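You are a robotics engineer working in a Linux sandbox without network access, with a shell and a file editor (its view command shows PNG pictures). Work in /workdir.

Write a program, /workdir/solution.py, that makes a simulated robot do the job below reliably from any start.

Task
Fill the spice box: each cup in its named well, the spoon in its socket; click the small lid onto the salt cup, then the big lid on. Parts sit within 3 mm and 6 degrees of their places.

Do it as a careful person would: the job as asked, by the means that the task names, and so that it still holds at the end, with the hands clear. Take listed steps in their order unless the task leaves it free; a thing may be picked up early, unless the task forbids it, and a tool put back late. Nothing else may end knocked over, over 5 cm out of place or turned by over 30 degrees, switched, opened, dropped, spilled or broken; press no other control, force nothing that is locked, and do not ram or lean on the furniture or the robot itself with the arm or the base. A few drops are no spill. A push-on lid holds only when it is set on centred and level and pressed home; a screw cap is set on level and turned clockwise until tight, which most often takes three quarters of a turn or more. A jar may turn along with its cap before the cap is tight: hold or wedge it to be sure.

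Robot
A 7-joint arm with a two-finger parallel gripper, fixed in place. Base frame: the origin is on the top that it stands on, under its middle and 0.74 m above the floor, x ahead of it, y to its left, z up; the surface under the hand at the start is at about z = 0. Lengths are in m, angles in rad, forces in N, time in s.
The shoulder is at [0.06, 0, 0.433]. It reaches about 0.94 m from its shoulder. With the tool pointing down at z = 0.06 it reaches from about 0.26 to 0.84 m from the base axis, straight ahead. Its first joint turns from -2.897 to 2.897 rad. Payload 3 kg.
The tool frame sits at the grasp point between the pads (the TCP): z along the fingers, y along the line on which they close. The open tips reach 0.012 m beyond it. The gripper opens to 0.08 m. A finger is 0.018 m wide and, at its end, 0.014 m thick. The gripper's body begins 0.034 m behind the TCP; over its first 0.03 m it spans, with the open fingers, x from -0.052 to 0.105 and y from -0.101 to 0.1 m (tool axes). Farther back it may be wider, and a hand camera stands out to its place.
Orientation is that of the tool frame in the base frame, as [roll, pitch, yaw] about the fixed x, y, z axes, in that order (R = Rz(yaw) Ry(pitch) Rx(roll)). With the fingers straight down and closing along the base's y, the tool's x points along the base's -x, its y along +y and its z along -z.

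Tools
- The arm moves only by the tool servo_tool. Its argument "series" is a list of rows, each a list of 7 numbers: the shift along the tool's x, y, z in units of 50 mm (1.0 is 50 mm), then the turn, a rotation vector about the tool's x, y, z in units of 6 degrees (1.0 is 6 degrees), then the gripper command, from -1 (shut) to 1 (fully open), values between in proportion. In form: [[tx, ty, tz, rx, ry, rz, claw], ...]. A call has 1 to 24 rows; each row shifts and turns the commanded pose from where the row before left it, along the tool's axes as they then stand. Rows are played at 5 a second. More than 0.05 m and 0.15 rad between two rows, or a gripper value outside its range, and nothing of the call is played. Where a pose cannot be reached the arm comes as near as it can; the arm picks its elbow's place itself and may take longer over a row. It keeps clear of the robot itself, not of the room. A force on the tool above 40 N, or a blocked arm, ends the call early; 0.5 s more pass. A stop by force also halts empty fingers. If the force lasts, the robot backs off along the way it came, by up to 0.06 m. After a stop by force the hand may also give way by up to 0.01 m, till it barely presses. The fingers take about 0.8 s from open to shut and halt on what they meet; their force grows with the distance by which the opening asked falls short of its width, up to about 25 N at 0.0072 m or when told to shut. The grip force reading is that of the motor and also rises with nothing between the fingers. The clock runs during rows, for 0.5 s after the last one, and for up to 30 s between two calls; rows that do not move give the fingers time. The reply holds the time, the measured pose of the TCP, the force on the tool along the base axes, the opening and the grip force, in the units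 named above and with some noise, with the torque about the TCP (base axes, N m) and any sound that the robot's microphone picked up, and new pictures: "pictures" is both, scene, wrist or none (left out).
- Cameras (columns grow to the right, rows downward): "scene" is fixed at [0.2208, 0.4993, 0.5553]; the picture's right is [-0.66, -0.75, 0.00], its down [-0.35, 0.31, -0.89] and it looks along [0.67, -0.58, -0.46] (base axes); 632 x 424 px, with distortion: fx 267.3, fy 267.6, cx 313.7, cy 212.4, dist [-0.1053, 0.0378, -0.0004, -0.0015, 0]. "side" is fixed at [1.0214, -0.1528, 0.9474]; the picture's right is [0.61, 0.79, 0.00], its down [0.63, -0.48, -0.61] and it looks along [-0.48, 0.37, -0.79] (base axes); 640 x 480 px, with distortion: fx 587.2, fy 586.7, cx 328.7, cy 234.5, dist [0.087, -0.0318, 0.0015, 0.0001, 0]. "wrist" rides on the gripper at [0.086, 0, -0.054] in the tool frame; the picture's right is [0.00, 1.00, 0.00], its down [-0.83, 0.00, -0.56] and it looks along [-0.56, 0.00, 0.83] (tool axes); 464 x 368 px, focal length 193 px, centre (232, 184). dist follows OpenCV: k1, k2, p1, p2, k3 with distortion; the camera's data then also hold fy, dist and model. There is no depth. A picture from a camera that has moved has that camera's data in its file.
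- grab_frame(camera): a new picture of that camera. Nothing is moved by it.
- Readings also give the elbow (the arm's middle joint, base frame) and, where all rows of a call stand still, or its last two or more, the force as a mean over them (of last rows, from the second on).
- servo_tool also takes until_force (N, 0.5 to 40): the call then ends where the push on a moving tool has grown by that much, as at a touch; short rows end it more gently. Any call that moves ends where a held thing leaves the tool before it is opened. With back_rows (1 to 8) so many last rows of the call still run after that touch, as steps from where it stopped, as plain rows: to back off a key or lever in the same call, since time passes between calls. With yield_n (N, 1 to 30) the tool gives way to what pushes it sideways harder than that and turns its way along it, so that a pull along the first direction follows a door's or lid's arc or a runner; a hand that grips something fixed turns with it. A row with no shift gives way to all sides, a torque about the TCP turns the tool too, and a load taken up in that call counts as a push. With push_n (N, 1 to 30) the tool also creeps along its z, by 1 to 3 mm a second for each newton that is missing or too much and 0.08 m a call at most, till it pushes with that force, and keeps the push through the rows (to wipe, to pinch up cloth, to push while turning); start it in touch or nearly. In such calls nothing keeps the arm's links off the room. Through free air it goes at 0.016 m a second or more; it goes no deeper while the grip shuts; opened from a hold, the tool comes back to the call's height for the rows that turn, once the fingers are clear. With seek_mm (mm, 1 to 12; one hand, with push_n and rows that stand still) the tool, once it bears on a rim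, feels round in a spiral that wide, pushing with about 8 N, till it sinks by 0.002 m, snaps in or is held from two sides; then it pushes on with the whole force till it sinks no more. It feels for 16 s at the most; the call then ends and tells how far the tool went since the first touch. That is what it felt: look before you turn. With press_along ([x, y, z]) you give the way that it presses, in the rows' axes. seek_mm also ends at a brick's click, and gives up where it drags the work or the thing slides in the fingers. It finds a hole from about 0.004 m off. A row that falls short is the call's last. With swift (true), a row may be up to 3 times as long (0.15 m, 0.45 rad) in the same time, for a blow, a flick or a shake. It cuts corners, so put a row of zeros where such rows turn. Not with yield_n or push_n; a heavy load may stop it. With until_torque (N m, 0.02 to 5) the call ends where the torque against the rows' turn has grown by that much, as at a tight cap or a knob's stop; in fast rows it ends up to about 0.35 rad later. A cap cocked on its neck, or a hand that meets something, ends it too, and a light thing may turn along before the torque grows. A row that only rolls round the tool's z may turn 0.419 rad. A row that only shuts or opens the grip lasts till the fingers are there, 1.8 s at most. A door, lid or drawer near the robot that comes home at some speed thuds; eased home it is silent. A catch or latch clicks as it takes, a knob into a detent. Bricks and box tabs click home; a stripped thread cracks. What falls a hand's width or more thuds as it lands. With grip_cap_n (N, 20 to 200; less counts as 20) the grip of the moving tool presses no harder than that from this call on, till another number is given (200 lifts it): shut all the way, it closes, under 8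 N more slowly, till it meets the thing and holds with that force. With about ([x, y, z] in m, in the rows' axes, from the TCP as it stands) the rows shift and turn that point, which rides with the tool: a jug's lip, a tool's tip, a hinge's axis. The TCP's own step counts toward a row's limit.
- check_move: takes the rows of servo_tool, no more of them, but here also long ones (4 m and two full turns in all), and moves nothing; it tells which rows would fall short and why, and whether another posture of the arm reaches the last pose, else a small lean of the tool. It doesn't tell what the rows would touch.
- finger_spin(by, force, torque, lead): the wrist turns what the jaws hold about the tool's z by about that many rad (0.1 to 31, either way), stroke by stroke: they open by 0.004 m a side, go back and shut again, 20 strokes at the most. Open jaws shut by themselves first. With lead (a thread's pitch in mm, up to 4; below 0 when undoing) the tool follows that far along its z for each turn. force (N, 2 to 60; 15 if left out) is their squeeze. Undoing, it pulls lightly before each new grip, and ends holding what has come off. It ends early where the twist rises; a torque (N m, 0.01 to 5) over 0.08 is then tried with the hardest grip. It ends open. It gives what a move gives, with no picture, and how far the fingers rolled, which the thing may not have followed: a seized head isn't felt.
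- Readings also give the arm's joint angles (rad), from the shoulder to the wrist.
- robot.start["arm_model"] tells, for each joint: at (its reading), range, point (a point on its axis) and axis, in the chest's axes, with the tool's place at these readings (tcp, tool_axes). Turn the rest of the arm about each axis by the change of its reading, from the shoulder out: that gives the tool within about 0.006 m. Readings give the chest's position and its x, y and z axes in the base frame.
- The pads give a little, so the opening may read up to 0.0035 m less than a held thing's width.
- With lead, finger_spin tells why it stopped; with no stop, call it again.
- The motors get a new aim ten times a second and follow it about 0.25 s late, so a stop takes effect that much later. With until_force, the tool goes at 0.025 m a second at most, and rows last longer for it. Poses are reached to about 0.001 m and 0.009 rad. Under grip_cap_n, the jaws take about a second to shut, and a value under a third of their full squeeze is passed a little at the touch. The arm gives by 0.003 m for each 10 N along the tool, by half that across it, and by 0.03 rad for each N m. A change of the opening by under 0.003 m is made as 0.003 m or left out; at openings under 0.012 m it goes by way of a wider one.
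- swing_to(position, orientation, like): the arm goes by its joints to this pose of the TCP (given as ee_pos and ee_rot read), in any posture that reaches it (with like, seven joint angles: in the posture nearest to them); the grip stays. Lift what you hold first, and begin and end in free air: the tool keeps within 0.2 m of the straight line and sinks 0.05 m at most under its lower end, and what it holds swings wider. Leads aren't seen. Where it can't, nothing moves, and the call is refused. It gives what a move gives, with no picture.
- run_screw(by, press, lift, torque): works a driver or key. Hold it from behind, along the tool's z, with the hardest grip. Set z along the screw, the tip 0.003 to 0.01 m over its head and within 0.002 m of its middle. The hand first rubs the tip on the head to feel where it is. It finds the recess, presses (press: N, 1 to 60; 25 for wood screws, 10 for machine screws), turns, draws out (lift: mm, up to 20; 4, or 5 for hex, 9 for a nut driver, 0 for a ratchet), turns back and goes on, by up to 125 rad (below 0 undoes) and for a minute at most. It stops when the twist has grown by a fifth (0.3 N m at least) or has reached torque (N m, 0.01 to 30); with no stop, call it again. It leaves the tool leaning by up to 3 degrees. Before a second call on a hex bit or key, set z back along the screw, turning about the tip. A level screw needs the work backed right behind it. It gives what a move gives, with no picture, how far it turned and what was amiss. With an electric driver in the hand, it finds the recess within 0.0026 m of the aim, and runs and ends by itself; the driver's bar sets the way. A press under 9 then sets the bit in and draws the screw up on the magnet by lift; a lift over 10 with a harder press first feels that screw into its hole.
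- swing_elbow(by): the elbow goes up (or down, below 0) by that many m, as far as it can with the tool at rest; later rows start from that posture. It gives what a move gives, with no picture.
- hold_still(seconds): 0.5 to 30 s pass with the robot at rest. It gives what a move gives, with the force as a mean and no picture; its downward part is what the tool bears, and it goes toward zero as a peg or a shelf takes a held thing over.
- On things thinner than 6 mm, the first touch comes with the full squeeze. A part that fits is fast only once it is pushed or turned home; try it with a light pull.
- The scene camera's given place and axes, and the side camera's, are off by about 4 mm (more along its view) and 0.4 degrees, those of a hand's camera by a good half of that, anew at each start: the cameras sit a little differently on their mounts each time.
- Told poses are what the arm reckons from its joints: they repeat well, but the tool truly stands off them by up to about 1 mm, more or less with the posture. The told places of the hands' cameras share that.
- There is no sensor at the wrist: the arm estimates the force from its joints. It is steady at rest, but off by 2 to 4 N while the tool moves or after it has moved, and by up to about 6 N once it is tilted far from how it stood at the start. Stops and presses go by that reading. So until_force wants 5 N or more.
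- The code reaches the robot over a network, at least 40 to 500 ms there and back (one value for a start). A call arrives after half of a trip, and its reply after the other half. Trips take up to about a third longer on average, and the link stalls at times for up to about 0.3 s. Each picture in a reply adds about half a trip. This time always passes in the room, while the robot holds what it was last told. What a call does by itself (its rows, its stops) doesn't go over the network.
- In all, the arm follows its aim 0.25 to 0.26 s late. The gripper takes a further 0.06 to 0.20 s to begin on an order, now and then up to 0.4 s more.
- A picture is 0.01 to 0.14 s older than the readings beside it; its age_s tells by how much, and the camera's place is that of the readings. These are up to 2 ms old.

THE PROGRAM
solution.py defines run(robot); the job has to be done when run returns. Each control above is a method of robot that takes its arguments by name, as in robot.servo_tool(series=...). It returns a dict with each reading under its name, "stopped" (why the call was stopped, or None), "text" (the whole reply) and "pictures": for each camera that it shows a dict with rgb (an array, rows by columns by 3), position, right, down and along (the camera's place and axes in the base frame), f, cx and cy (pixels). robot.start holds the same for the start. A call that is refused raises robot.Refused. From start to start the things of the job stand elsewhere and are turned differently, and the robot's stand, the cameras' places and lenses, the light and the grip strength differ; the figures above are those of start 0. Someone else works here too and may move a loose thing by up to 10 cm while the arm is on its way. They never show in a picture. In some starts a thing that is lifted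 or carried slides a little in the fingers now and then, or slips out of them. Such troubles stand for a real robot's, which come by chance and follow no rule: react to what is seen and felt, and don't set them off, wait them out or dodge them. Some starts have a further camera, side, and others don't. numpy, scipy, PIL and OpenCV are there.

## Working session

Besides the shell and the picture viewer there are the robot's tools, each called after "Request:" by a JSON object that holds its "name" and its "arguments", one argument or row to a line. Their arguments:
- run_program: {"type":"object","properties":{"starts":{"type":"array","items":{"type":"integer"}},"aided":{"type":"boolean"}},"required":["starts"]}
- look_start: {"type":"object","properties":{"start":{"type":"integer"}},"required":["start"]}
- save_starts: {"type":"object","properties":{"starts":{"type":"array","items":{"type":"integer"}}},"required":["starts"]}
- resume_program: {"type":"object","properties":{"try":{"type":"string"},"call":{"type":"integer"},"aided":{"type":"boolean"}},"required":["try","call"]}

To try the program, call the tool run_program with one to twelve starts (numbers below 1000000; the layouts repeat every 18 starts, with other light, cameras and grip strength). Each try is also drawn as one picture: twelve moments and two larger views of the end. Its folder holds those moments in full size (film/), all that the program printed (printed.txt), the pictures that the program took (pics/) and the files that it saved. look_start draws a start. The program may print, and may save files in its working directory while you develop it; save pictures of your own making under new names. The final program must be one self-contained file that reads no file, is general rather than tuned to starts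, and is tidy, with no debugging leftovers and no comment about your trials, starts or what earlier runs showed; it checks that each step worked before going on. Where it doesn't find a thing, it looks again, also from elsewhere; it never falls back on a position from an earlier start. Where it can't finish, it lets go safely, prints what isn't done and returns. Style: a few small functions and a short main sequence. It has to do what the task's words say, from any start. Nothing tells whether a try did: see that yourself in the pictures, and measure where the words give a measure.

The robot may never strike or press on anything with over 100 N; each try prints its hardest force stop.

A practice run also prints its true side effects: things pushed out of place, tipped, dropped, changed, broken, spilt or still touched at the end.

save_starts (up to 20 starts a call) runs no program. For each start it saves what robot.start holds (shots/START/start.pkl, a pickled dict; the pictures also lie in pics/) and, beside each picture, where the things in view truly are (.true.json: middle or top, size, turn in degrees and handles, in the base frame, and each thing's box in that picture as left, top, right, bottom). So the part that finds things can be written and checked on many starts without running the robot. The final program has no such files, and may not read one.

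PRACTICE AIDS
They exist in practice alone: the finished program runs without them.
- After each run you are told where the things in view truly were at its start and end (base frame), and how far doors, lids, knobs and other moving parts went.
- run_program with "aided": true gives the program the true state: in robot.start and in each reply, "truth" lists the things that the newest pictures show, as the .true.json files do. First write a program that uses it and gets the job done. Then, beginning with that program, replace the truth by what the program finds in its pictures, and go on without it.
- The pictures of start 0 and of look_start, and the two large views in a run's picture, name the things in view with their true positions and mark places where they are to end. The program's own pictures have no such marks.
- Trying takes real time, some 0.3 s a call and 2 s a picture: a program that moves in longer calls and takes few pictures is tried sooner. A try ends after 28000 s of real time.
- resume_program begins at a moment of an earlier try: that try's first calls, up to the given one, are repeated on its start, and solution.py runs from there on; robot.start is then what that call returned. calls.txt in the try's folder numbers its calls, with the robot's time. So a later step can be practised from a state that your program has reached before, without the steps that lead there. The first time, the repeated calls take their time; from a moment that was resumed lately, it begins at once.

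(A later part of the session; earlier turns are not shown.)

```bash
cd /workdir/dev; sed -n 1,420p sol.py
```

```text
"""Fill the spice box: the cups, the spoon, the small lid, then the big lid.

The fixed cameras tell roughly where things are.  The hand camera is calibrated on the
box and then measures each part and its place just before they are handled.

A pose is (x, y, z, heading, tilt).  The hand camera looks along the heading, the fingers
close across it, and a positive tilt swings the fingertips towards it.
"""

from collections import namedtuple
from contextlib import suppress
from functools import partial
from itertools import product

import cv2
import numpy as np
from scipy.ndimage import gaussian_filter1d, maximum_filter
from scipy.optimize import least_squares, linear_sum_assignment
from scipy.signal import fftconvolve
from scipy.spatial.transform import Rotation

DEG = np.pi / 180
UP = np.array([0.0, 0.0, 1.0, 0.0, 0.0])
UPRIGHT = UP[:3]
HEADINGS = np.arange(0, 360, 5) * DEG

# The robot.
SHOULDER = np.array([0.06, 0.0, 0.433])
STAND_MIDDLE, STAND_HALF, STAND_TOP = np.array([-0.0235, 0.0475]), np.array([0.1735, 0.1725]), 0.10
CAMERA, SIGHT = np.array([0.086, 0.0, -0.054]), np.array([-0.33, 0.0, 0.944])
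ROWS_ABOVE_FINGERS = 235
CARRY_Z, EASY_REACH = 0.125, 0.835

# Each thing is known by one ring, with its radius and its height z at the start.  A part is
# gripped at grip_z, reads as width between the fingers and sits higher by rise in its place.
Kind = namedtuple("Kind", "radius z top grip_z width opening release rise tilts knob", defaults=[None] * 7)
CUP = Kind(0.0262, 0.0475, 0.050, 0.045, 0.0535, 0.064, 0.059, 0.002, range(-70, 41, 5))
CUP_BY_ENDS = CUP._replace(width=0.043)
SPOON = Kind(0.012, 0.028, 0.061, 0.050, 0.0044, 0.030, 0.010, 0.002, range(-20, 11, 5))
SMALL_LID = Kind(0.0295, 0.014, 0.026, 0.028, 0.0146, 0.030, 0.030, 0.038, range(-15, 11, 5), (0.0069, 0.0, 0.012))
BIG_LID = Kind(0.106, 0.020, 0.030, 0.043, 0.031, 0.060, 0.050, 0.044, range(-45, 21, 5), (0.0151, 0.0065, 0.028))
BOX = Kind(0.1025, 0.0535, 0.054)
CUP_LENGTH, BAND = 0.041, (0.012, 0.0275)  # from the rim to the foot, and to the edges of the coloured band
WELL_ORBIT, WELL_ANGLES = 0.0667, np.arange(0, 360, 60) * DEG
LABEL_RADIUS, LABEL_Z = 0.0245, 0.0057
SOCKET_ORBIT, SOCKET_Z = 0.0857, 0.032
TRAY_FLOOR, TRAY_RIM = 0.004, 0.016

# Colours of the spices and their labels: log red/green, log green/blue, log brightness.
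SPICES = {
    "salt": (0.03, 0.07, 4.95),
    "turmeric": (0.35, 0.98, 4.35),
    "mustard": (0.09, 0.06, 3.70),
    "lentils": (0.55, 0.52, 4.40),
    "fennel": (-0.07, 0.48, 4.40),
    "chilli": (0.81, 0.13, 4.10),
    "cumin": (0.23, 0.31, 4.05),
}
OUTER_SPICES = [name for name in SPICES if name != "salt"]
COLOUR_SPREAD = np.array([0.08, 0.12, 0.35])
USUAL_BRIGHTNESS, USUAL_WHITE = 4.63, np.array([0.043, 0.013, -0.056])
KNOB_COLOUR = (0.03, 0.05, 3.6)
KINDS = {**dict.fromkeys(SPICES, CUP), "spoon": SPOON, "small lid": SMALL_LID, "big lid": BIG_LID, "box": BOX}


class Stuck(Exception):
    """The job cannot go on."""


class Lost(Exception):
    """The part has got away, somewhere near the point given."""


# ---------------------------------------------------------------- geometry


def at(point, z):
    return np.array([point[0], point[1], z])


def polar(radius, angle):
    x, y = radius * np.cos(angle), radius * np.sin(angle)
    return np.stack([x, y, np.zeros_like(x)], -1)


def level(distance, angle):
    """A level shift of a pose."""
    return np.append(polar(distance, angle), [0.0, 0.0])


def circle(centre, radius, count=72):
    return centre + polar(radius, np.arange(count) * 2 * np.pi / count)


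def apart(a, b):
    return np.linalg.norm(a[..., :2] - b[..., :2], axis=-1)


def unit(vectors):
    return vectors / np.linalg.norm(vectors, axis=-1, keepdims=True)


def bearing(point):
    return np.arctan2(point[..., 1], point[..., 0] - SHOULDER[0])


def unwind(heading, point):
    """The same heading, counted within the last joint's range at that point."""
    lowest = bearing(point) - 135 * DEG
    return lowest + (heading - lowest) % (2 * np.pi)


def rotation(pose):
    return Rotation.from_euler("yz", np.stack([np.pi - pose[..., 4], pose[..., 3]], -1))


def reach_margin(poses):
    """How far the wrist's centre stays inside the arm's reach at each pose."""
    along = rotation(poses).apply([0, 0, 1])
    flange = poses[:, :3] - 0.207 * along
    out = polar(1.0, bearing(flange))
    out -= along * (out * along).sum(1, keepdims=True)
    wrist = flange - 0.088 * out / np.linalg.norm(out, axis=1, keepdims=True) - SHOULDER
    span = np.linalg.norm(wrist, axis=1)
    return np.min([span - 0.21, 0.715 - span, np.hypot(*wrist[:, :2].T) - 0.145], 0)


def from_stand(points):
    """The level vector from the robot's stand to each point."""
    offset = points[..., :2] - STAND_MIDDLE
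    return offset - np.clip(offset, -STAND_HALF, STAND_HALF)


def off_stand(point, berth):
    """The nearest point or pose that is that far from the stand."""
    away, moved = from_stand(point), np.array(point)
    moved[:2] += away * max(berth / np.linalg.norm(away) - 1, 0)
    return moved


def within_reach(pose, berth=0.0):
    """The nearest pose on the same bearing that the arm reaches with ease, that far from the stand."""
    poses = np.tile(pose, (140, 1))
    poses[:, :3] = at(SHOULDER, pose[2]) + polar(np.linspace(0.2, 0.895, 140), bearing(pose))
    poses = np.vstack([pose, poses])
    lack = np.maximum(0.02 - reach_margin(poses), berth - np.linalg.norm(from_stand(poses), axis=1))
    return poses[np.argmin(apart(poses, pose) + 10 * np.maximum(lack, 0))]


def hand_points(opening):
    """Points on the fingers, the palm and the camera, in the tool's axes."""
    blocks = [
        ((-0.009, 0.009, 3), (opening / 2, opening / 2 + 0.014, 2), (-0.006, 0.012, 2)),
        ((-0.010, 0.010, 2), (opening / 2, opening / 2 + 0.026, 2), (-0.025, -0.025, 1)),
        ((-0.033, 0.033, 4), (0.008, 0.102, 6), (-0.070, -0.034, 2)),
        ((-0.052, -0.052, 1), (0.0, 0.030, 3), (-0.070, -0.034, 2)),
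        ((0.068, 0.105, 3), (0.0, 0.020, 2), (-0.036, -0.036, 1)),
    ]
    half = np.array([point for block in blocks for point in product(*(np.linspace(*side) for side in block))])
    return np.vstack([half, half * [1, -1, 1]])


def clearance(poses, opening, obstacles):
    """The hand's least distance, at each pose, from the robot and from upright tubes."""
    points = poses[:, None, :3] + hand_points(opening) @ rotation(poses).as_matrix().transpose(0, 2, 1)
    room = np.maximum(np.linalg.norm(from_stand(points), axis=-1), points[..., 2] - STAND_TOP) - 0.005
    for centre, inner, outer, top in [(SHOULDER, -1, 0.10, 1.0), *obstacles]:
        off = apart(points, centre)
        room = np.minimum(room, np.max([off - outer, inner - off, points[..., 2] - top], 0))
    return room.min(1)


def rate_poses(point, headings, tilts, opening, obstacles, lift, liked=0.3):
    """The costs and poses of all these headings and tilts at point; a cost is infinite where the hand cannot go.

    The liked heading is counted from the point's bearing.
    """
    poses = np.array([[*point, heading, tilt] for heading, tilt in product(unwind(headings, point), tilts)])
    room = clearance(poses, opening, obstacles)
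    reach = np.minimum(reach_margin(poses), reach_margin(poses + lift * UP))
    twist = poses[:, 3] - bearing(point)
    tightness = 400 * np.maximum(0.008 - room, 0) + 200 * np.maximum(0.025 - reach, 0)
    costs = tightness + 0.3 * abs(twist - liked) + 3 * abs(poses[:, 4])
    costs[(room < 0.0005) | (reach < 0) | (abs(twist - 45 * DEG) > 148 * DEG)] = np.inf
    return costs, poses


def best_pose(*question):
    costs, poses = rate_poses(*question)
    return costs.min(), poses[costs.argmin()]


# ---------------------------------------------------------------- pictures


def edge_field(colours):
    """At each pixel, how surely an edge runs there (size) and twice its normal's angle (phase)."""
    colours = cv2.GaussianBlur(colours, (5, 5), 0.8)
    slope = np.nan_to_num(np.gradient(colours, axis=1) + 1j * np.gradient(colours, axis=0))
    return (slope**2).sum(-1) / ((abs(slope) ** 2).sum(-1) + 0.003)


def look_up(image, pixels, outside):
    grid = pixels.reshape(len(pixels), -1, 2).astype(np.float32)
    return cv2.remap(image, grid, None, cv2.INTER_LINEAR, borderValue=(outside,) * 3).reshape(*pixels.shape[:-1], -1)


def hues(colours):
    """Log colours in the terms of SPICES."""
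    return colours @ [[1, 0, 1 / 3], [-1, 1, 1 / 3], [0, -1, 1 / 3]]


class View:
    """A picture with its camera; mount is the camera's shift and turn from its told place, tint its colour cast."""

    def __init__(self, picture, mount=(0.0,) * 6, rows=None, tint=0.0):
        self.picture, self.mount = picture, np.array(mount)
        self.place = np.array(picture["position"])
        self.axes = np.column_stack([picture[key] for key in ("right", "down", "along")])
        self.image = np.log(picture["rgb"][:rows].astype(np.float32) + 6)
        self.image += USUAL_BRIGHTNESS - np.median(self.image.mean(-1)) - tint

    def project(self, points):
        axes = self.axes @ Rotation.from_rotvec(self.mount[3:]).as_matrix()
        local = np.tensordot(axes, points - (self.place + self.axes @ self.mount[:3]), (0, -1))
        x, y = np.clip(local[:2] / np.maximum(local[2], 1e-3), -3, 3)
        if "dist" in self.picture:
            k1, k2, p1, p2, k3 = self.picture["dist"]
            r2 = x**2 + y**2
            gain = 1 + r2 * (k1 + r2 * (k2 + r2 * k3)) + 2 * (p2 * x + p1 * y)
            x, y = gain * x + p2 * r2, gain * y + p1 * r2
        focal = self.picture["f"]
        return np.stack([focal * x + self.picture["cx"], self.picture.get("fy", focal) * y + self.picture["cy"]], -1)

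    def colours(self, points):
        """The log colours seen at these points, NaN where the picture does not show them."""
        return look_up(self.image, self.project(points), np.nan)

    def patch(self, centre, radii):
        """The hues on level circles about centre."""
        samples = hues(self.colours(np.vstack([circle(centre, r, 20) for r in radii])))
        samples = samples[~np.isnan(samples[:, 0])]
        return samples if len(samples) > 10 * len(radii) else np.full((1, 3), np.nan)

    def plan(self, centre, half, step):
        """A level grid about centre and the log colours seen on it."""
        ticks = np.arange(-int(half / step), int(half / step) + 1) * step
        grid = centre + np.stack([*np.meshgrid(ticks, ticks), np.zeros((len(ticks),) * 2)], -1)
        return grid, self.colours(grid)

    def rings(self, centre, radius, reach):
        """Level rings of this radius within reach of centre, as (score, middle), the best first."""
        step = max(radius / 30, reach / 220)
        grid, colours = self.plan(centre, reach + radius, step)
        span = np.arange(-int(radius / step) - 3, int(radius / step) + 4)
        spokes = span + 1j * span[:, None]
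        band = np.exp(-0.5 * (abs(spokes) - radius / step) ** 2)
        band /= band.sum()
        score = fftconvolve(edge_field(colours), band * np.exp(-2j * np.angle(spokes)), "same").real
        score /= np.maximum(fftconvolve(~np.isnan(colours[..., 0]), band, "same"), 0.7)
        peaks = (score == maximum_filter(score, 9)) & (score > 0.35) & (apart(grid, centre) < reach)
        return sorted(zip(score[peaks], grid[peaks]), key=lambda peak: -peak[0])

    def follows_edges(self, arcs, blur):
        """For each arc of points, how well it runs along the picture's edges."""
        field = edge_field(self.image)
        field = cv2.GaussianBlur(np.dstack([field.real, field.imag]), (0, 0), blur)
        pixels = self.project(arcs)
        du, dv = np.moveaxis(np.gradient(pixels, axis=-2), -1, 0)
        cosine, sine = np.moveaxis(look_up(field, pixels, 0.0), -1, 0)
        return ((cosine * (dv**2 - du**2) - sine * 2 * du * dv) / (du**2 + dv**2 + 1e-9)).mean(-1)

    def trace(self, points, bright, reach):
        """Across a loop of points, the strongest bright line or else step from dark to light.

        Returns the loop's outward normals, the pixels found and how far each can be trusted.
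        """
        loop = self.project(points)
        normals = (np.roll(loop, -1, 0) - np.roll(loop, 1, 0))[:, ::-1] * [-1, 1]
        normals /= np.linalg.norm(normals, axis=1, keepdims=True) + 1e-9
        steps = np.arange(-reach - 4, reach + 4.1, 0.25)
        profile = look_up(self.image, loop[:, None] + steps[:, None] * normals[:, None], np.nan)
        if bright:
            response = -25 * gaussian_filter1d(profile.mean(-1), 5, order=2, truncate=3.2)
        else:
            blue = np.exp(profile[..., 2])
            response = 4 * gaussian_filter1d(blue / blue.mean(1, keepdims=True), 4, order=1)
        response, steps = np.nan_to_num(response[:, 16:-16]), steps[16:-16]
        shift = steps[response.argmax(1)]
        weights = np.clip(response.max(1) / 0.08, 0, 1) * (abs(shift) < reach)
        return normals, loop + shift[:, None] * normals, weights


def fit(outline, guess, spread, reaches=(5, 3, 2)):
    """Fit outline(values), a list of (view, loop of points, bright), to the pictures.

    Returns the values and the share of the outline in view that the pictures bear out.
    """
    guess, spread = np.array(guess, float), np.array(spread)
    change = np.zeros(len(guess))
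    for reach in reaches:
        traces = [view.trace(points, bright, reach) for view, points, bright in outline(guess + change * spread)]
        normals, found, weights = (np.concatenate(part) for part in zip(*traces))

        def misses(change):
            loops = np.vstack([view.project(points) for view, points, _ in outline(guess + change * spread)])
            return ((loops - found) * normals).sum(1)

        def residuals(change):
            miss = misses(change) / (0.25 * reach)
            return np.append(weights * miss / (1 + miss**2) ** 0.4, change)

        change = least_squares(residuals, change).x
    values = guess + change * spread
    in_view = np.concatenate([~np.isnan(view.colours(points)[:, 0]) for view, points, _ in outline(values)])
    return values, np.mean(weights * (abs(misses(change)) < 1)) / max(in_view.mean(), 0.25)


def part_outline(view, kind, centre, axis):
    """A cup's bright rim, or the silhouette of a lid's dark knob."""
    side = unit(np.cross([0, 1, 0], axis))
    frame = np.array([side, np.cross(unit(axis), side), unit(axis)])
    if kind is CUP:
        return view, centre + circle(0.0, kind.radius) @ frame, True
    radius, foot, top = kind.knob
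    points = circle(0.0, radius, 48) @ frame
    return view, centre + points + np.outer(np.where(points @ (centre - view.place) > 0, top, foot), frame[2]), False


def fit_part(view, kind, guess, spread):
    return fit(lambda centre: [part_outline(view, kind, centre, UPRIGHT)], guess, spread)


def fit_stray(views, kind, centre, axis):
    """The middle and axis of a part that leans a little at most, more exactly."""
    spread = np.repeat([0.005, 0.15 if kind is CUP else 0.001], 3)
    values, _ = fit(lambda v: [part_outline(view, kind, v[:3], v[3:]) for view in views], [*centre, *axis], spread)
    return values[:3], unit(values[3:])


def spice_misfit(view, centre):
    """How unlike each spice the colour about centre is; shade may make it much darker."""
    misfit = (np.median(view.patch(centre, (0.005, 0.011, 0.016)), 0) - list(SPICES.values())) / COLOUR_SPREAD
    misfit[:, 2] = np.maximum(misfit[:, 2], -misfit[:, 2] / 3)
    return dict(zip(SPICES, np.fmin(np.linalg.norm(misfit, axis=1), 5.0)))


def has_knob(view, centre, face, height):
    """Whether a dark knob stands on the middle of a face with these radii."""
    knob = view.patch(centre + [0, 0, height], (0.002, 0.004))
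    return np.median(view.patch(centre, face)[:, 2]) - np.median(knob[:, 2]) > 0.55


def has_brass(view, centre):
    return np.percentile(view.patch(at(centre, 0.048), (0.001, 0.003))[:, 1], 70) > 0.55


def is_pale(view, centre):
    """Whether a cup's spice is pale beside its rim and the ground round it, in the shade as well."""
    zones = (0.005, 0.011, 0.016), (0.0257, 0.0267), (0.034, 0.04)
    spice, rim, ground = (view.patch(centre, radii)[:, 2] for radii in zones)
    return np.median(spice) > np.nanmean([np.percentile(rim, 75), np.median(ground), USUAL_BRIGHTNESS]) - 0.55


def shows_spices(view, centre):
    """Whether two or more of the strong colours show on the circle of wells about centre."""
    loops = product((LABEL_Z, 0.04), (-0.012, 0.0, 0.012))
    points = np.vstack([circle(at(centre, z), WELL_ORBIT + out, 60) for z, out in loops])
    strong = [SPICES[name] for name in ("turmeric", "lentils", "fennel", "chilli")]
    misfits = (hues(view.colours(points))[:, None] - strong) / COLOUR_SPREAD
    return np.sum((np.hypot(misfits[..., 0], misfits[..., 1]) < 2).sum(0) > 1) > 1


def looks_like(view, name, centre, score):
    """Whether the ring at centre belongs to the named thing."""
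    kind = KINDS[name]
    if kind is CUP:
        misfit = spice_misfit(view, centre)
        misfit["mustard" if is_pale(view, centre) else "salt"] = np.inf
        plain = not has_knob(view, centre, (0.014, 0.019), 0.0)
        return score > 0.5 and plain and misfit[name] == min(misfit.values()) < 4
    face = kind.radius * np.array([0.55, 0.7, 0.85])
    samples = view.patch(centre, face)
    red, yellow, _ = np.median(samples, 0)
    if kind is SPOON:
        return 0.1 < red < 0.6 and -0.05 < yellow < 0.5 and has_brass(view, centre)
    grey = abs(red - 0.06) < 0.22 and abs(yellow - 0.1) < 0.25
    if kind is BOX:
        return grey and np.percentile(samples[:, 0] + samples[:, 1], 20) > -0.17 and shows_spices(view, centre)
    smooth = abs(np.diff(samples[:, 2], prepend=samples[0, 2])).mean() < 0.22
    return score > 0.5 and grey and smooth and has_knob(view, centre, face, 0.2 * kind.radius)


def stray_scores(view, name, guesses, blur):
    """How well the view bears out each guess at a part: the middle of its ring, then its axis."""
    kind, centres, axes = KINDS[name], guesses[:, None, :3], guesses[:, None, 3:]
    sight = unit(view.place - centres)
    facing, side = (sight * axes).sum(-1), unit(np.cross(axes, sight))
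    frame = np.concatenate([np.cross(side, axes), side, axes], 1)

    def misfit(marks, colour):
        misfits = (hues(view.colours(centres + marks @ frame)) - colour) / COLOUR_SPREAD * [1, 1, 0.5]
        return np.sort(np.fmin(np.linalg.norm(misfits, axis=-1), 6))[:, :2].mean(1, keepdims=True)

    arc = polar(1.0, np.linspace(-1.25, 1.25, 6))
    if kind is CUP:
        ring = kind.radius * arc
        arcs = [ring, -ring, ring - CUP_LENGTH * UPRIGHT, -ring - CUP_LENGTH * UPRIGHT]
        arcs += [ring - depth * UPRIGHT for depth in BAND]
        arcs += [np.linspace([0.003, y, -0.004], [0.003, y, -0.037], 6) for y in (-0.027, 0.027)]
        flank = np.clip(2.5 * np.sqrt(1 - facing**2) - 0.5, 0, 1)
        up, down = np.maximum(flank, facing > 0), np.maximum(flank, facing < 0)
        weights = np.hstack([up, facing > 0, down, facing < 0, flank, flank, flank, flank])
        band = misfit(ring[1:5] - np.mean(BAND) * UPRIGHT, SPICES[name])
        spice = np.where(facing > 0, misfit(-0.4 * ring[1:5] - 0.006 * UPRIGHT, SPICES[name]), 4)
        colour = band + (spice - band) * facing**2
    else:
        arcs = [kind.radius * arc, -kind.radius * arc, kind.knob[2] * UPRIGHT - kind.knob[0] * arc]
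        weights = np.ones((1, 3))
        colour = misfit(np.outer([0.5, 0.9], kind.knob[2] * UPRIGHT), KNOB_COLOUR)
```

```bash
cd /workdir/dev; sed -n 420,800p sol.py
```

```text
        colour = misfit(np.outer([0.5, 0.9], kind.knob[2] * UPRIGHT), KNOB_COLOUR)
    edges = view.follows_edges(centres[:, None] + np.array(arcs) @ frame[:, None], blur)
    return (edges * weights).sum(1) / (weights.sum(1) + 0.5) * (1 - colour[:, 0] / 10)


def locate_stray(views, name, near, reach, taken, box):
    """The score, middle and axis of a fallen part within reach of near, away from the taken points."""
    random, kind = np.random.default_rng(0), KINDS[name]
    half, most_lean, box_floor = (CUP_LENGTH / 2, np.pi, LABEL_Z) if kind is CUP else (kind.z / 2 - 0.002, 0.7, 0.038)

    def underside(axes):
        return kind.radius * np.hypot(axes[:, 0], axes[:, 1]) + half * abs(axes[:, 2])

    def rate(guesses, blur):
        middles, axes = guesses[:, :3], unit(guesses[:, 3:])
        floor = np.where(apart(middles, box) < BOX.radius - 0.8 * kind.radius, box_floor, -0.002)
        free = (np.linalg.norm(middles[:, None] - taken, axis=-1) > 0.04).all(1)
        free &= (middles[:, 2] > floor + underside(axes)) & (axes[:, 2] >= np.cos(most_lean))
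        rings, blur = np.hstack([middles + half * axes, axes]), blur * np.sqrt(kind.radius / CUP.radius)
        return free * np.mean([stray_scores(view, name, rings, blur) for view in views], 0)

    best, count = [], 30000
    for share in np.arange(14) / 14:
        leans = (share + random.random(count) / 14) ** 1.2 * most_lean
        axes = polar(np.sin(leans), random.uniform(0, 2 * np.pi, count)) + np.outer(np.cos(leans), UPRIGHT)
        spots = near[:2] + random.uniform(-reach, reach, (count, 2))
        guesses = np.column_stack([spots, underside(axes) + 0.06 * random.random(count) ** 3, axes])
        best.append(guesses[np.argsort(rate(guesses, 1.2 + 13 * reach))[-30:]])
    best, spread = np.vstack(best), np.repeat([0.006, 0.007 / kind.radius], 3)
    for size in 0.8 ** np.arange(10):
        guesses = best[:, None] + size * random.uniform(-1, 1, (len(best), 50, 6)) * spread
        guesses[:, 0] = best
        scores = rate(guesses.reshape(-1, 6), 0.6 + size).reshape(-1, 50)
        best = guesses[np.arange(len(best)), scores.argmax(1)]
    scores, middles, axes = scores.max(1), best[:, :3], unit(best[:, 3:])
    # Any level ring looks a little like the part.
    fair = scores * (1 - np.where(axes[:, 2] > 0, 0.35, 0.15) * axes[:, 2] ** 2)
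    lead = fair.argmax()
    winner = np.argmax(scores * (apart(middles, middles[lead]) < 0.01) * (abs(axes @ axes[lead]) > 0.85))
    return fair.max(), middles[winner] + half * axes[winner], axes[winner]


def spoon_bowl(view, holder):
    """The middle and direction of the brass bowl over the holder, seen from above."""
    grid, colours = view.plan(at(holder, 0.048), 0.016, 0.0004)
    brass = grid[colours[..., 1] - colours[..., 2] > 0.55][:, :2]
    if len(brass) < 100:
        raise Stuck("the spoon's bowl is not to be seen")
    x, y = np.linalg.eigh(np.cov(brass.T))[1][:, 1]
    return at(brass.mean(0), SPOON.z), np.arctan2(y, x)


# ---------------------------------------------------------------- the arm


class Arm:
    """Turns poses into servo rows and keeps track of the commanded pose."""

    def __init__(self, robot):
        self.robot, self.reply = robot, robot.start
        self.mount, self.tint = np.zeros(6), np.zeros(3)
        self.claw = 1.0
        self.load = None  # the kind of part in the fingers
        self.clicked = False
        self.take_measured()

    def measured(self):
        return np.array(self.reply["ee_pos"]), Rotation.from_euler("xyz", self.reply["ee_rot"])

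    def take_measured(self):
        point, self.turn = self.measured()
        _, across, along = self.turn.as_matrix().T
        heading = unwind(np.arctan2(-across[0], across[1]), point)
        self.pose = np.array([*point, heading, np.arctan2(along @ polar(1.0, heading), -along[2])])

    def rows_to(self, pose, step):
        shift, spin = pose[:3] - self.pose[:3], (self.turn.inv() * rotation(pose)).as_rotvec()
        count = int(max(np.linalg.norm(shift) / step, np.linalg.norm(spin) / 0.14)) + 1
        turns = self.turn * Rotation.from_rotvec(np.outer(np.arange(count), spin / count))
        self.pose, self.turn = pose, rotation(pose)
        return [[*row, *spin / count / (6 * DEG), self.claw] for row in turns.inv().apply(shift) / count / 0.05]

    def move(self, *poses, step=0.035, **options):
        """Go through the poses in straight lines; True unless the move was stopped."""
        start = self.pose[:3]
        rows = np.vstack([self.rows_to(pose, step) for pose in poses]).tolist()
        for first in range(0, len(rows), 24):
            self.reply = self.robot.servo_tool(series=rows[first : first + 24], **options)
            self.clicked |= "snap" in str(self.reply.get("heard"))
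            if self.load and not self.holds(self.load):
                self.load = None
                self.take_measured()
                self.rise()
                self.grip(0.06)
                raise Lost(self.pose[:3])
            if self.reply["stopped"]:
                break
        else:
            return True
        if "row's line" in self.reply["stopped"]:
            line = self.pose[:3] - start
            gone = line * (line @ (self.measured()[0] - start)) / (line @ line)
            self.pose = np.array([*start + gone, *self.pose[3:]])
        else:
            self.take_measured()
        return False

    def arrive(self, goal):
        """Rise, swing round the base at a free height and radius, and go to goal; True if the tool gets there."""
        berth = self.load.radius + 0.015 if self.load else 0.0
        start, end = (within_reach(pose + max(CARRY_Z - pose[2], 0) * UP) for pose in (self.pose, goal))
        ends = np.array([[apart(pose, SHOULDER), bearing(pose), *pose[2:]] for pose in (start, end)])
        count = int(max(np.linalg.norm(end[:3] - start[:3]) / 0.03, np.linalg.norm(end[3:] - start[3:]) / 0.12)) + 2
        stations = np.linspace(*ends, count)
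        arc = [np.array([*at(SHOULDER, z) + polar(r, angle), *rest]) for r, angle, z, *rest in stations]
        for way in (arc, [], []):
            self.move(*(within_reach(pose, berth) for pose in way), goal)
            point, turn = self.measured()
            if np.linalg.norm(point - goal[:3]) < 0.003 and (turn.inv() * rotation(goal)).magnitude() < 0.02:
                return True
            self.take_measured()
        return False

    def straighten(self):
        """Swing the elbow and the wrist of the empty arm back into line, high over the table."""
        ahead = bearing(self.pose)
        pose = np.array([*at(SHOULDER, 0.25) + polar(0.45, ahead), ahead, 0.0])
        self.arrive(pose)
        with suppress(self.robot.Refused):
            like = [ahead, 0.2, 0.0, 2.3, 0.0, 0.6, 0.0]
            angles = rotation(pose).as_euler("xyz").tolist()
            self.reply = self.robot.swing_to(position=pose[:3].tolist(), orientation=angles, like=like)
            self.take_measured()

    def twisted(self):
        _, _, elbow, _, wrist, _, _ = self.reply["joint angles"]
        return abs(elbow) > 1.2 or abs(wrist) > 1.6

    def travel(self, goal):
        """Go to goal through free air, if need be from a straightened posture."""
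        if self.arrive(goal):
            return
        if not self.load:
            self.straighten()
        if self.load or not self.arrive(goal):
            raise Stuck("the arm does not get to its pose")

    def probe(self, goal, force, step=0.005):
        """Feel the way to goal; True if something was touched first."""
        return not self.move(goal, step=step, until_force=force)

    def rise(self):
        self.move(self.pose + max(0.09 - self.pose[2], 0.03) * UP, step=0.02)

    def grip(self, opening):
        self.load, self.claw = None, opening / 0.04 - 1
        self.move(self.pose)

    def holds(self, kind):
        return abs(self.reply["finger_gap"] - kind.width) < 0.0025 and self.reply["grip_force"] > 8

    def look_at(self, point, heading, tilt, distance):
        """A hand picture of point from that far."""
        pose = np.array([*point, heading, tilt])
        pose[:3] -= rotation(pose).apply(CAMERA + distance * SIGHT)
        pose = within_reach(pose + max(CARRY_Z - pose[2], 0) * UP)
        pose[3] = np.clip(unwind(heading, point), bearing(pose) - 105 * DEG, bearing(pose) + 195 * DEG)
        self.travel(pose)
        return self.look()

    def look(self):
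        self.move(self.pose, pictures="wrist")
        return View(self.reply["pictures"]["wrist"], self.mount, ROWS_ABOVE_FINGERS, self.tint)

    def fixed_views(self):
        names = [name for name in self.robot.start["pictures"] if name != "wrist"]
        return [View(self.robot.grab_frame(camera=name)["pictures"][name]) for name in names]


# ---------------------------------------------------------------- the job


class Job:
    def __init__(self, robot):
        self.arm = Arm(robot)
        self.bench = self.arm.pose[:3]  # a point over the work
        self.where = {}  # the middle of each thing's ring, as last seen
        self.box_yaw = self.spoon_yaw = 0.0
        self.angles = dict(zip(OUTER_SPICES, WELL_ANGLES))  # about the box's middle; put in order by read_labels
        self.placed = []
        self.lost = {}  # for each part that has got away, about where
        self.vacant = []  # spots that parts were taken from, each with the part's kind
        self.rest = None  # the pose at which the held part can be put back
        self.misses = 0  # grips that have failed in a row

    # ------------------------------------------------------------ finding

    def spot(self, view, name, near, reach, ruled_out=()):
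        """Note the thing's place if the view shows it within reach of near."""
        kind = KINDS[name]
        for score, centre in view.rings(at(near, self.where.get(name, [0, 0, kind.z])[2]), kind.radius, reach):
            in_box = kind is not BOX and apart(centre, self.where.get("box", SHOULDER)) < BOX.radius
            untried = all(apart(centre, place) > kind.radius for place in ruled_out)
            possible = 0.12 < apart(centre, SHOULDER) < 0.95 and untried and not in_box
            if possible and looks_like(view, name, centre, score):
                self.where[name] = centre
                return True
        return False

    def search(self, name, near, ruled_out=()):
        """Look for a thing from high up, from several places and with every camera."""
        for swing, turn in ((0, 0), (0, 170), (0.45, 80), (-0.45, 10), (-0.2, -80)):
            point = at(SHOULDER, 0.03) + polar(apart(near, SHOULDER), bearing(near) + swing)
            view = self.arm.look_at(point, bearing(point) + turn * DEG, 0.0, 0.24 if name == "spoon" else 0.3)
            if self.spot(view, name, point, 0.3, ruled_out):
                return
            fixed = [] if name == "spoon" else self.arm.fixed_views()
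            if any(self.spot(view, name, self.bench, 0.65, ruled_out) for view in fixed):
                return
        raise Stuck(f"the {name} is nowhere to be seen")

    def find(self, name, heading, tilt):
        """A close view of the thing, following it if it has been moved."""
        distance, empty = {SPOON: 0.15, BOX: 0.22, BIG_LID: 0.24}.get(KINDS[name], 0.17), []
        for _ in range(6):
            last = self.where[name]
            view = self.arm.look_at(last, heading, tilt, distance)
            if not (self.spot(view, name, last, 0.02) or self.spot(view, name, last, 0.13)):
                self.search(name, last, empty[:-1])
                empty.append(last)
                if apart(self.where[name], last) < 0.03:
                    heading, tilt = unwind(heading + 80 * DEG, last), 0.0
            elif apart(self.where[name], last) < 0.012:
                return view
        raise Stuck(f"the {name} cannot be made out")

    def locate(self, name, near):
        """The middle of the ring and the axis of a part that has got away near this point."""
        kind, finds = KINDS[name], []
        tubes = self.obstacles(name) if kind is CUP else []
        others = [at(centre, top - 0.022) for centre, _, radius, top in tubes if 0.02 < radius < 0.04]
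        taken = np.array([SHOULDER, *others])
        for centre in (near, *circle(near, 0.16, 6)):
            for reach, distance in ((0.1, 0.26), (0.018, 0.16 + kind.radius)):
                headings = bearing(centre) + np.array([-85, 0, 95, 180]) * DEG
                views = [self.arm.look_at(at(centre, 0.04), heading, 0.0, distance) for heading in headings]
                score, ring, axis = locate_stray(views, name, centre, reach, taken, self.where["box"])
                centre = ring - 0.02 * axis
            finds.append((score, *(fit_stray(views, kind, ring, axis) if axis[2] > 0.97 else (ring, axis))))
            if score > 0.31 + 0.01 * self.misses:
                break
        score, ring, axis = max(finds, key=lambda find: find[0])
        if score < 0.24:
            raise Stuck(f"the {name} has fallen out of sight")
        return ring, axis

    def place_of(self, name, box=None):
        """The middle of the part's ring when it sits in its place."""
        x, y, yaw = (*self.where["box"][:2], self.box_yaw) if box is None else box
        kind = KINDS[name]
        orbit = 0.0 if name not in self.angles else SOCKET_ORBIT if kind is SPOON else WELL_ORBIT
        return np.array([x, y, kind.z + kind.rise]) + polar(orbit, yaw + self.angles.get(name, 0.0))

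    def box_outline(self, view, box, label_radius=LABEL_RADIUS):
        """The box's rim, the rims of the cups in it and the coloured labels that still show."""
        loops = [(view, circle(at(box, BOX.z), BOX.radius, 120), True)]
        for name in SPICES:
            centre = self.place_of(name, box)
            if name in self.placed:
                loops.append((view, circle(centre, CUP.radius, 12), True))
            elif name != "salt":
                loops.append((view, circle(at(centre, LABEL_Z), label_radius, 30), False))
        return loops

    def find_turn(self, view):
        """Take the box's turn from the edges of its labels and cups; their colours choose among the six that fit."""
        turns, wells, edges = np.arange(360) * DEG, {}, 0.0
        for name in OUTER_SPICES:
            wells[name], radius = self.place_of(name, (*self.where["box"][:2], turns)), CUP.radius
            if name not in self.placed:
                wells[name][:, 2], radius = LABEL_Z, LABEL_RADIUS
            edges += view.follows_edges(wells[name][:, None] + circle(0.0, radius, 30), 3.0)

        def misfit(index):
            return sum(spice_misfit(view, centres[index])[name] for name, centres in wells.items())

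        self.box_yaw = turns[min(range(edges.argmax() % 60, 360, 60), key=misfit)]

    def read_labels(self, views):
        """Match the spices to the colours round the labels' lettering; a colour cast does not change the match."""
        wells = at(self.where["box"], LABEL_Z) + polar(WELL_ORBIT, self.box_yaw + WELL_ANGLES)
        seen = [np.nanmedian(np.vstack([view.patch(well, (0.016, 0.019)) for view in views]), 0) for well in wells]
        misfits = [(((np.array(seen) - SPICES[name]) / COLOUR_SPREAD) ** 2).sum(1) for name in OUTER_SPICES]
        self.angles = dict(zip(OUTER_SPICES, WELL_ANGLES[linear_sum_assignment(misfits)[1]]))

    def find_socket(self, views):
        """The socket is the dark spot between two of the wells."""

        def brightness(angle):
            point = at(self.where["box"], SOCKET_Z - 0.002) + polar(SOCKET_ORBIT, self.box_yaw + angle)
            return np.nanmean([np.median(view.patch(point, (0.002, 0.004))[:, 2]) for view in views])

        self.angles["spoon"] = min(WELL_ANGLES + 30 * DEG, key=brightness)

    def balance_white(self, views):
        """Take the hand camera's colour cast from the salt's white label."""
        label = circle(at(self.where["box"], LABEL_Z), 0.018)
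        white = np.nanmedian([view.colours(label) for view in views], (0, 1))
        self.arm.tint = white - white.mean() - USUAL_WHITE

    def calibrate(self, views, least):
        """Fit the hand camera's mount and the box's pose to views from all sides; True if they agree that well."""

        def outline(values, rims=True):
            for view in views:
                view.mount = values[4:]
            loops = [loop for view in views for loop in self.box_outline(view, values[:3], values[3])]
            return [loop for loop in loops if rims or not loop[2]]

        values = [*self.where["box"][:2], self.box_yaw, LABEL_RADIUS, *self.arm.mount]
        spread = [0.01, 0.01, 0.1, 0.0003, 0.004, 0.004, 0.008, 0.005, 0.005, 0.005]
        values, _ = fit(lambda values: outline(values, rims=False), values, spread, (14, 8, 4))
        values, support = fit(outline, values, spread, (4, 3, 2))
        if support > least:
            self.where["box"], self.box_yaw, self.arm.mount = at(values, BOX.z), values[2], values[4:]
        return support > least

    def study_box(self, least):
        """Go round the box to read its labels and to calibrate; False if it did not stay put meanwhile."""
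        ahead = bearing(self.where["box"])
        views = [self.find("box", ahead - 85 * DEG, 0.0)]
        self.find_turn(views[0])
        for turn, distance in ((-85, 0.14), (0, 0.22), (95, 0.22), (95, 0.14), (180, 0.22)):
            views.append(self.arm.look_at(self.where["box"], ahead + turn * DEG, 0.0, distance))
        agreed = self.calibrate(views, least)
        if agreed:
            self.read_labels(views)
            self.find_socket(views)
            self.balance_white(views)
        return agreed

    def refit_box(self, view):
        """Update the box's pose if the view shows it about where it was; True if so."""
        guess = [*self.where["box"][:2], self.box_yaw]
        values, support = fit(lambda box: self.box_outline(view, box), guess, [0.003, 0.003, 0.03])
        if support > 0.5:
            self.where["box"], self.box_yaw = at(values, BOX.z), values[2]
        return support > 0.5

    def measure_box(self, heading, tilt):
        """Update the box's pose from a full view, following it if it has been moved or turned."""
        view = self.find("box", heading, tilt)
        self.find_turn(view)
        self.refit_box(view)

    def survey(self):
        """Find every thing, read the labels and calibrate the hand camera."""
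        views = self.arm.fixed_views()
        for name in ("box", "big lid", *SPICES):
            any(self.spot(view, name, self.where.get("box", self.bench), 0.6) for view in views)
        if "box" not in self.where:
            self.search("box", self.bench)
        lookalikes = []
        while not any(self.study_box(least) for least in (0.8, 0.8, 0.7, 0.5)):
            lookalikes.append(self.where["box"])
            if len(lookalikes) > 2:
                raise Stuck("the box does not fit its pictures")
            self.search("box", self.bench, lookalikes)
        self.bench = self.where["box"]
        cups = [self.where[name] for name in SPICES if name in self.where]
        tray = np.median(cups, 0) if cups else self.where["box"]
        view = self.arm.look_at(tray, bearing(tray) + 10 * DEG, 0.0, 0.32)
        for name in (*SPICES, "small lid", "spoon"):
            if not self.spot(view, name, tray, 0.3):
                self.search(name, self.where.get("small lid", tray))
        if "big lid" not in self.where:
            self.search("big lid", self.where["box"])

    # ------------------------------------------------------------ planning

    def obstacles(self, name, also_placed=()):
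```

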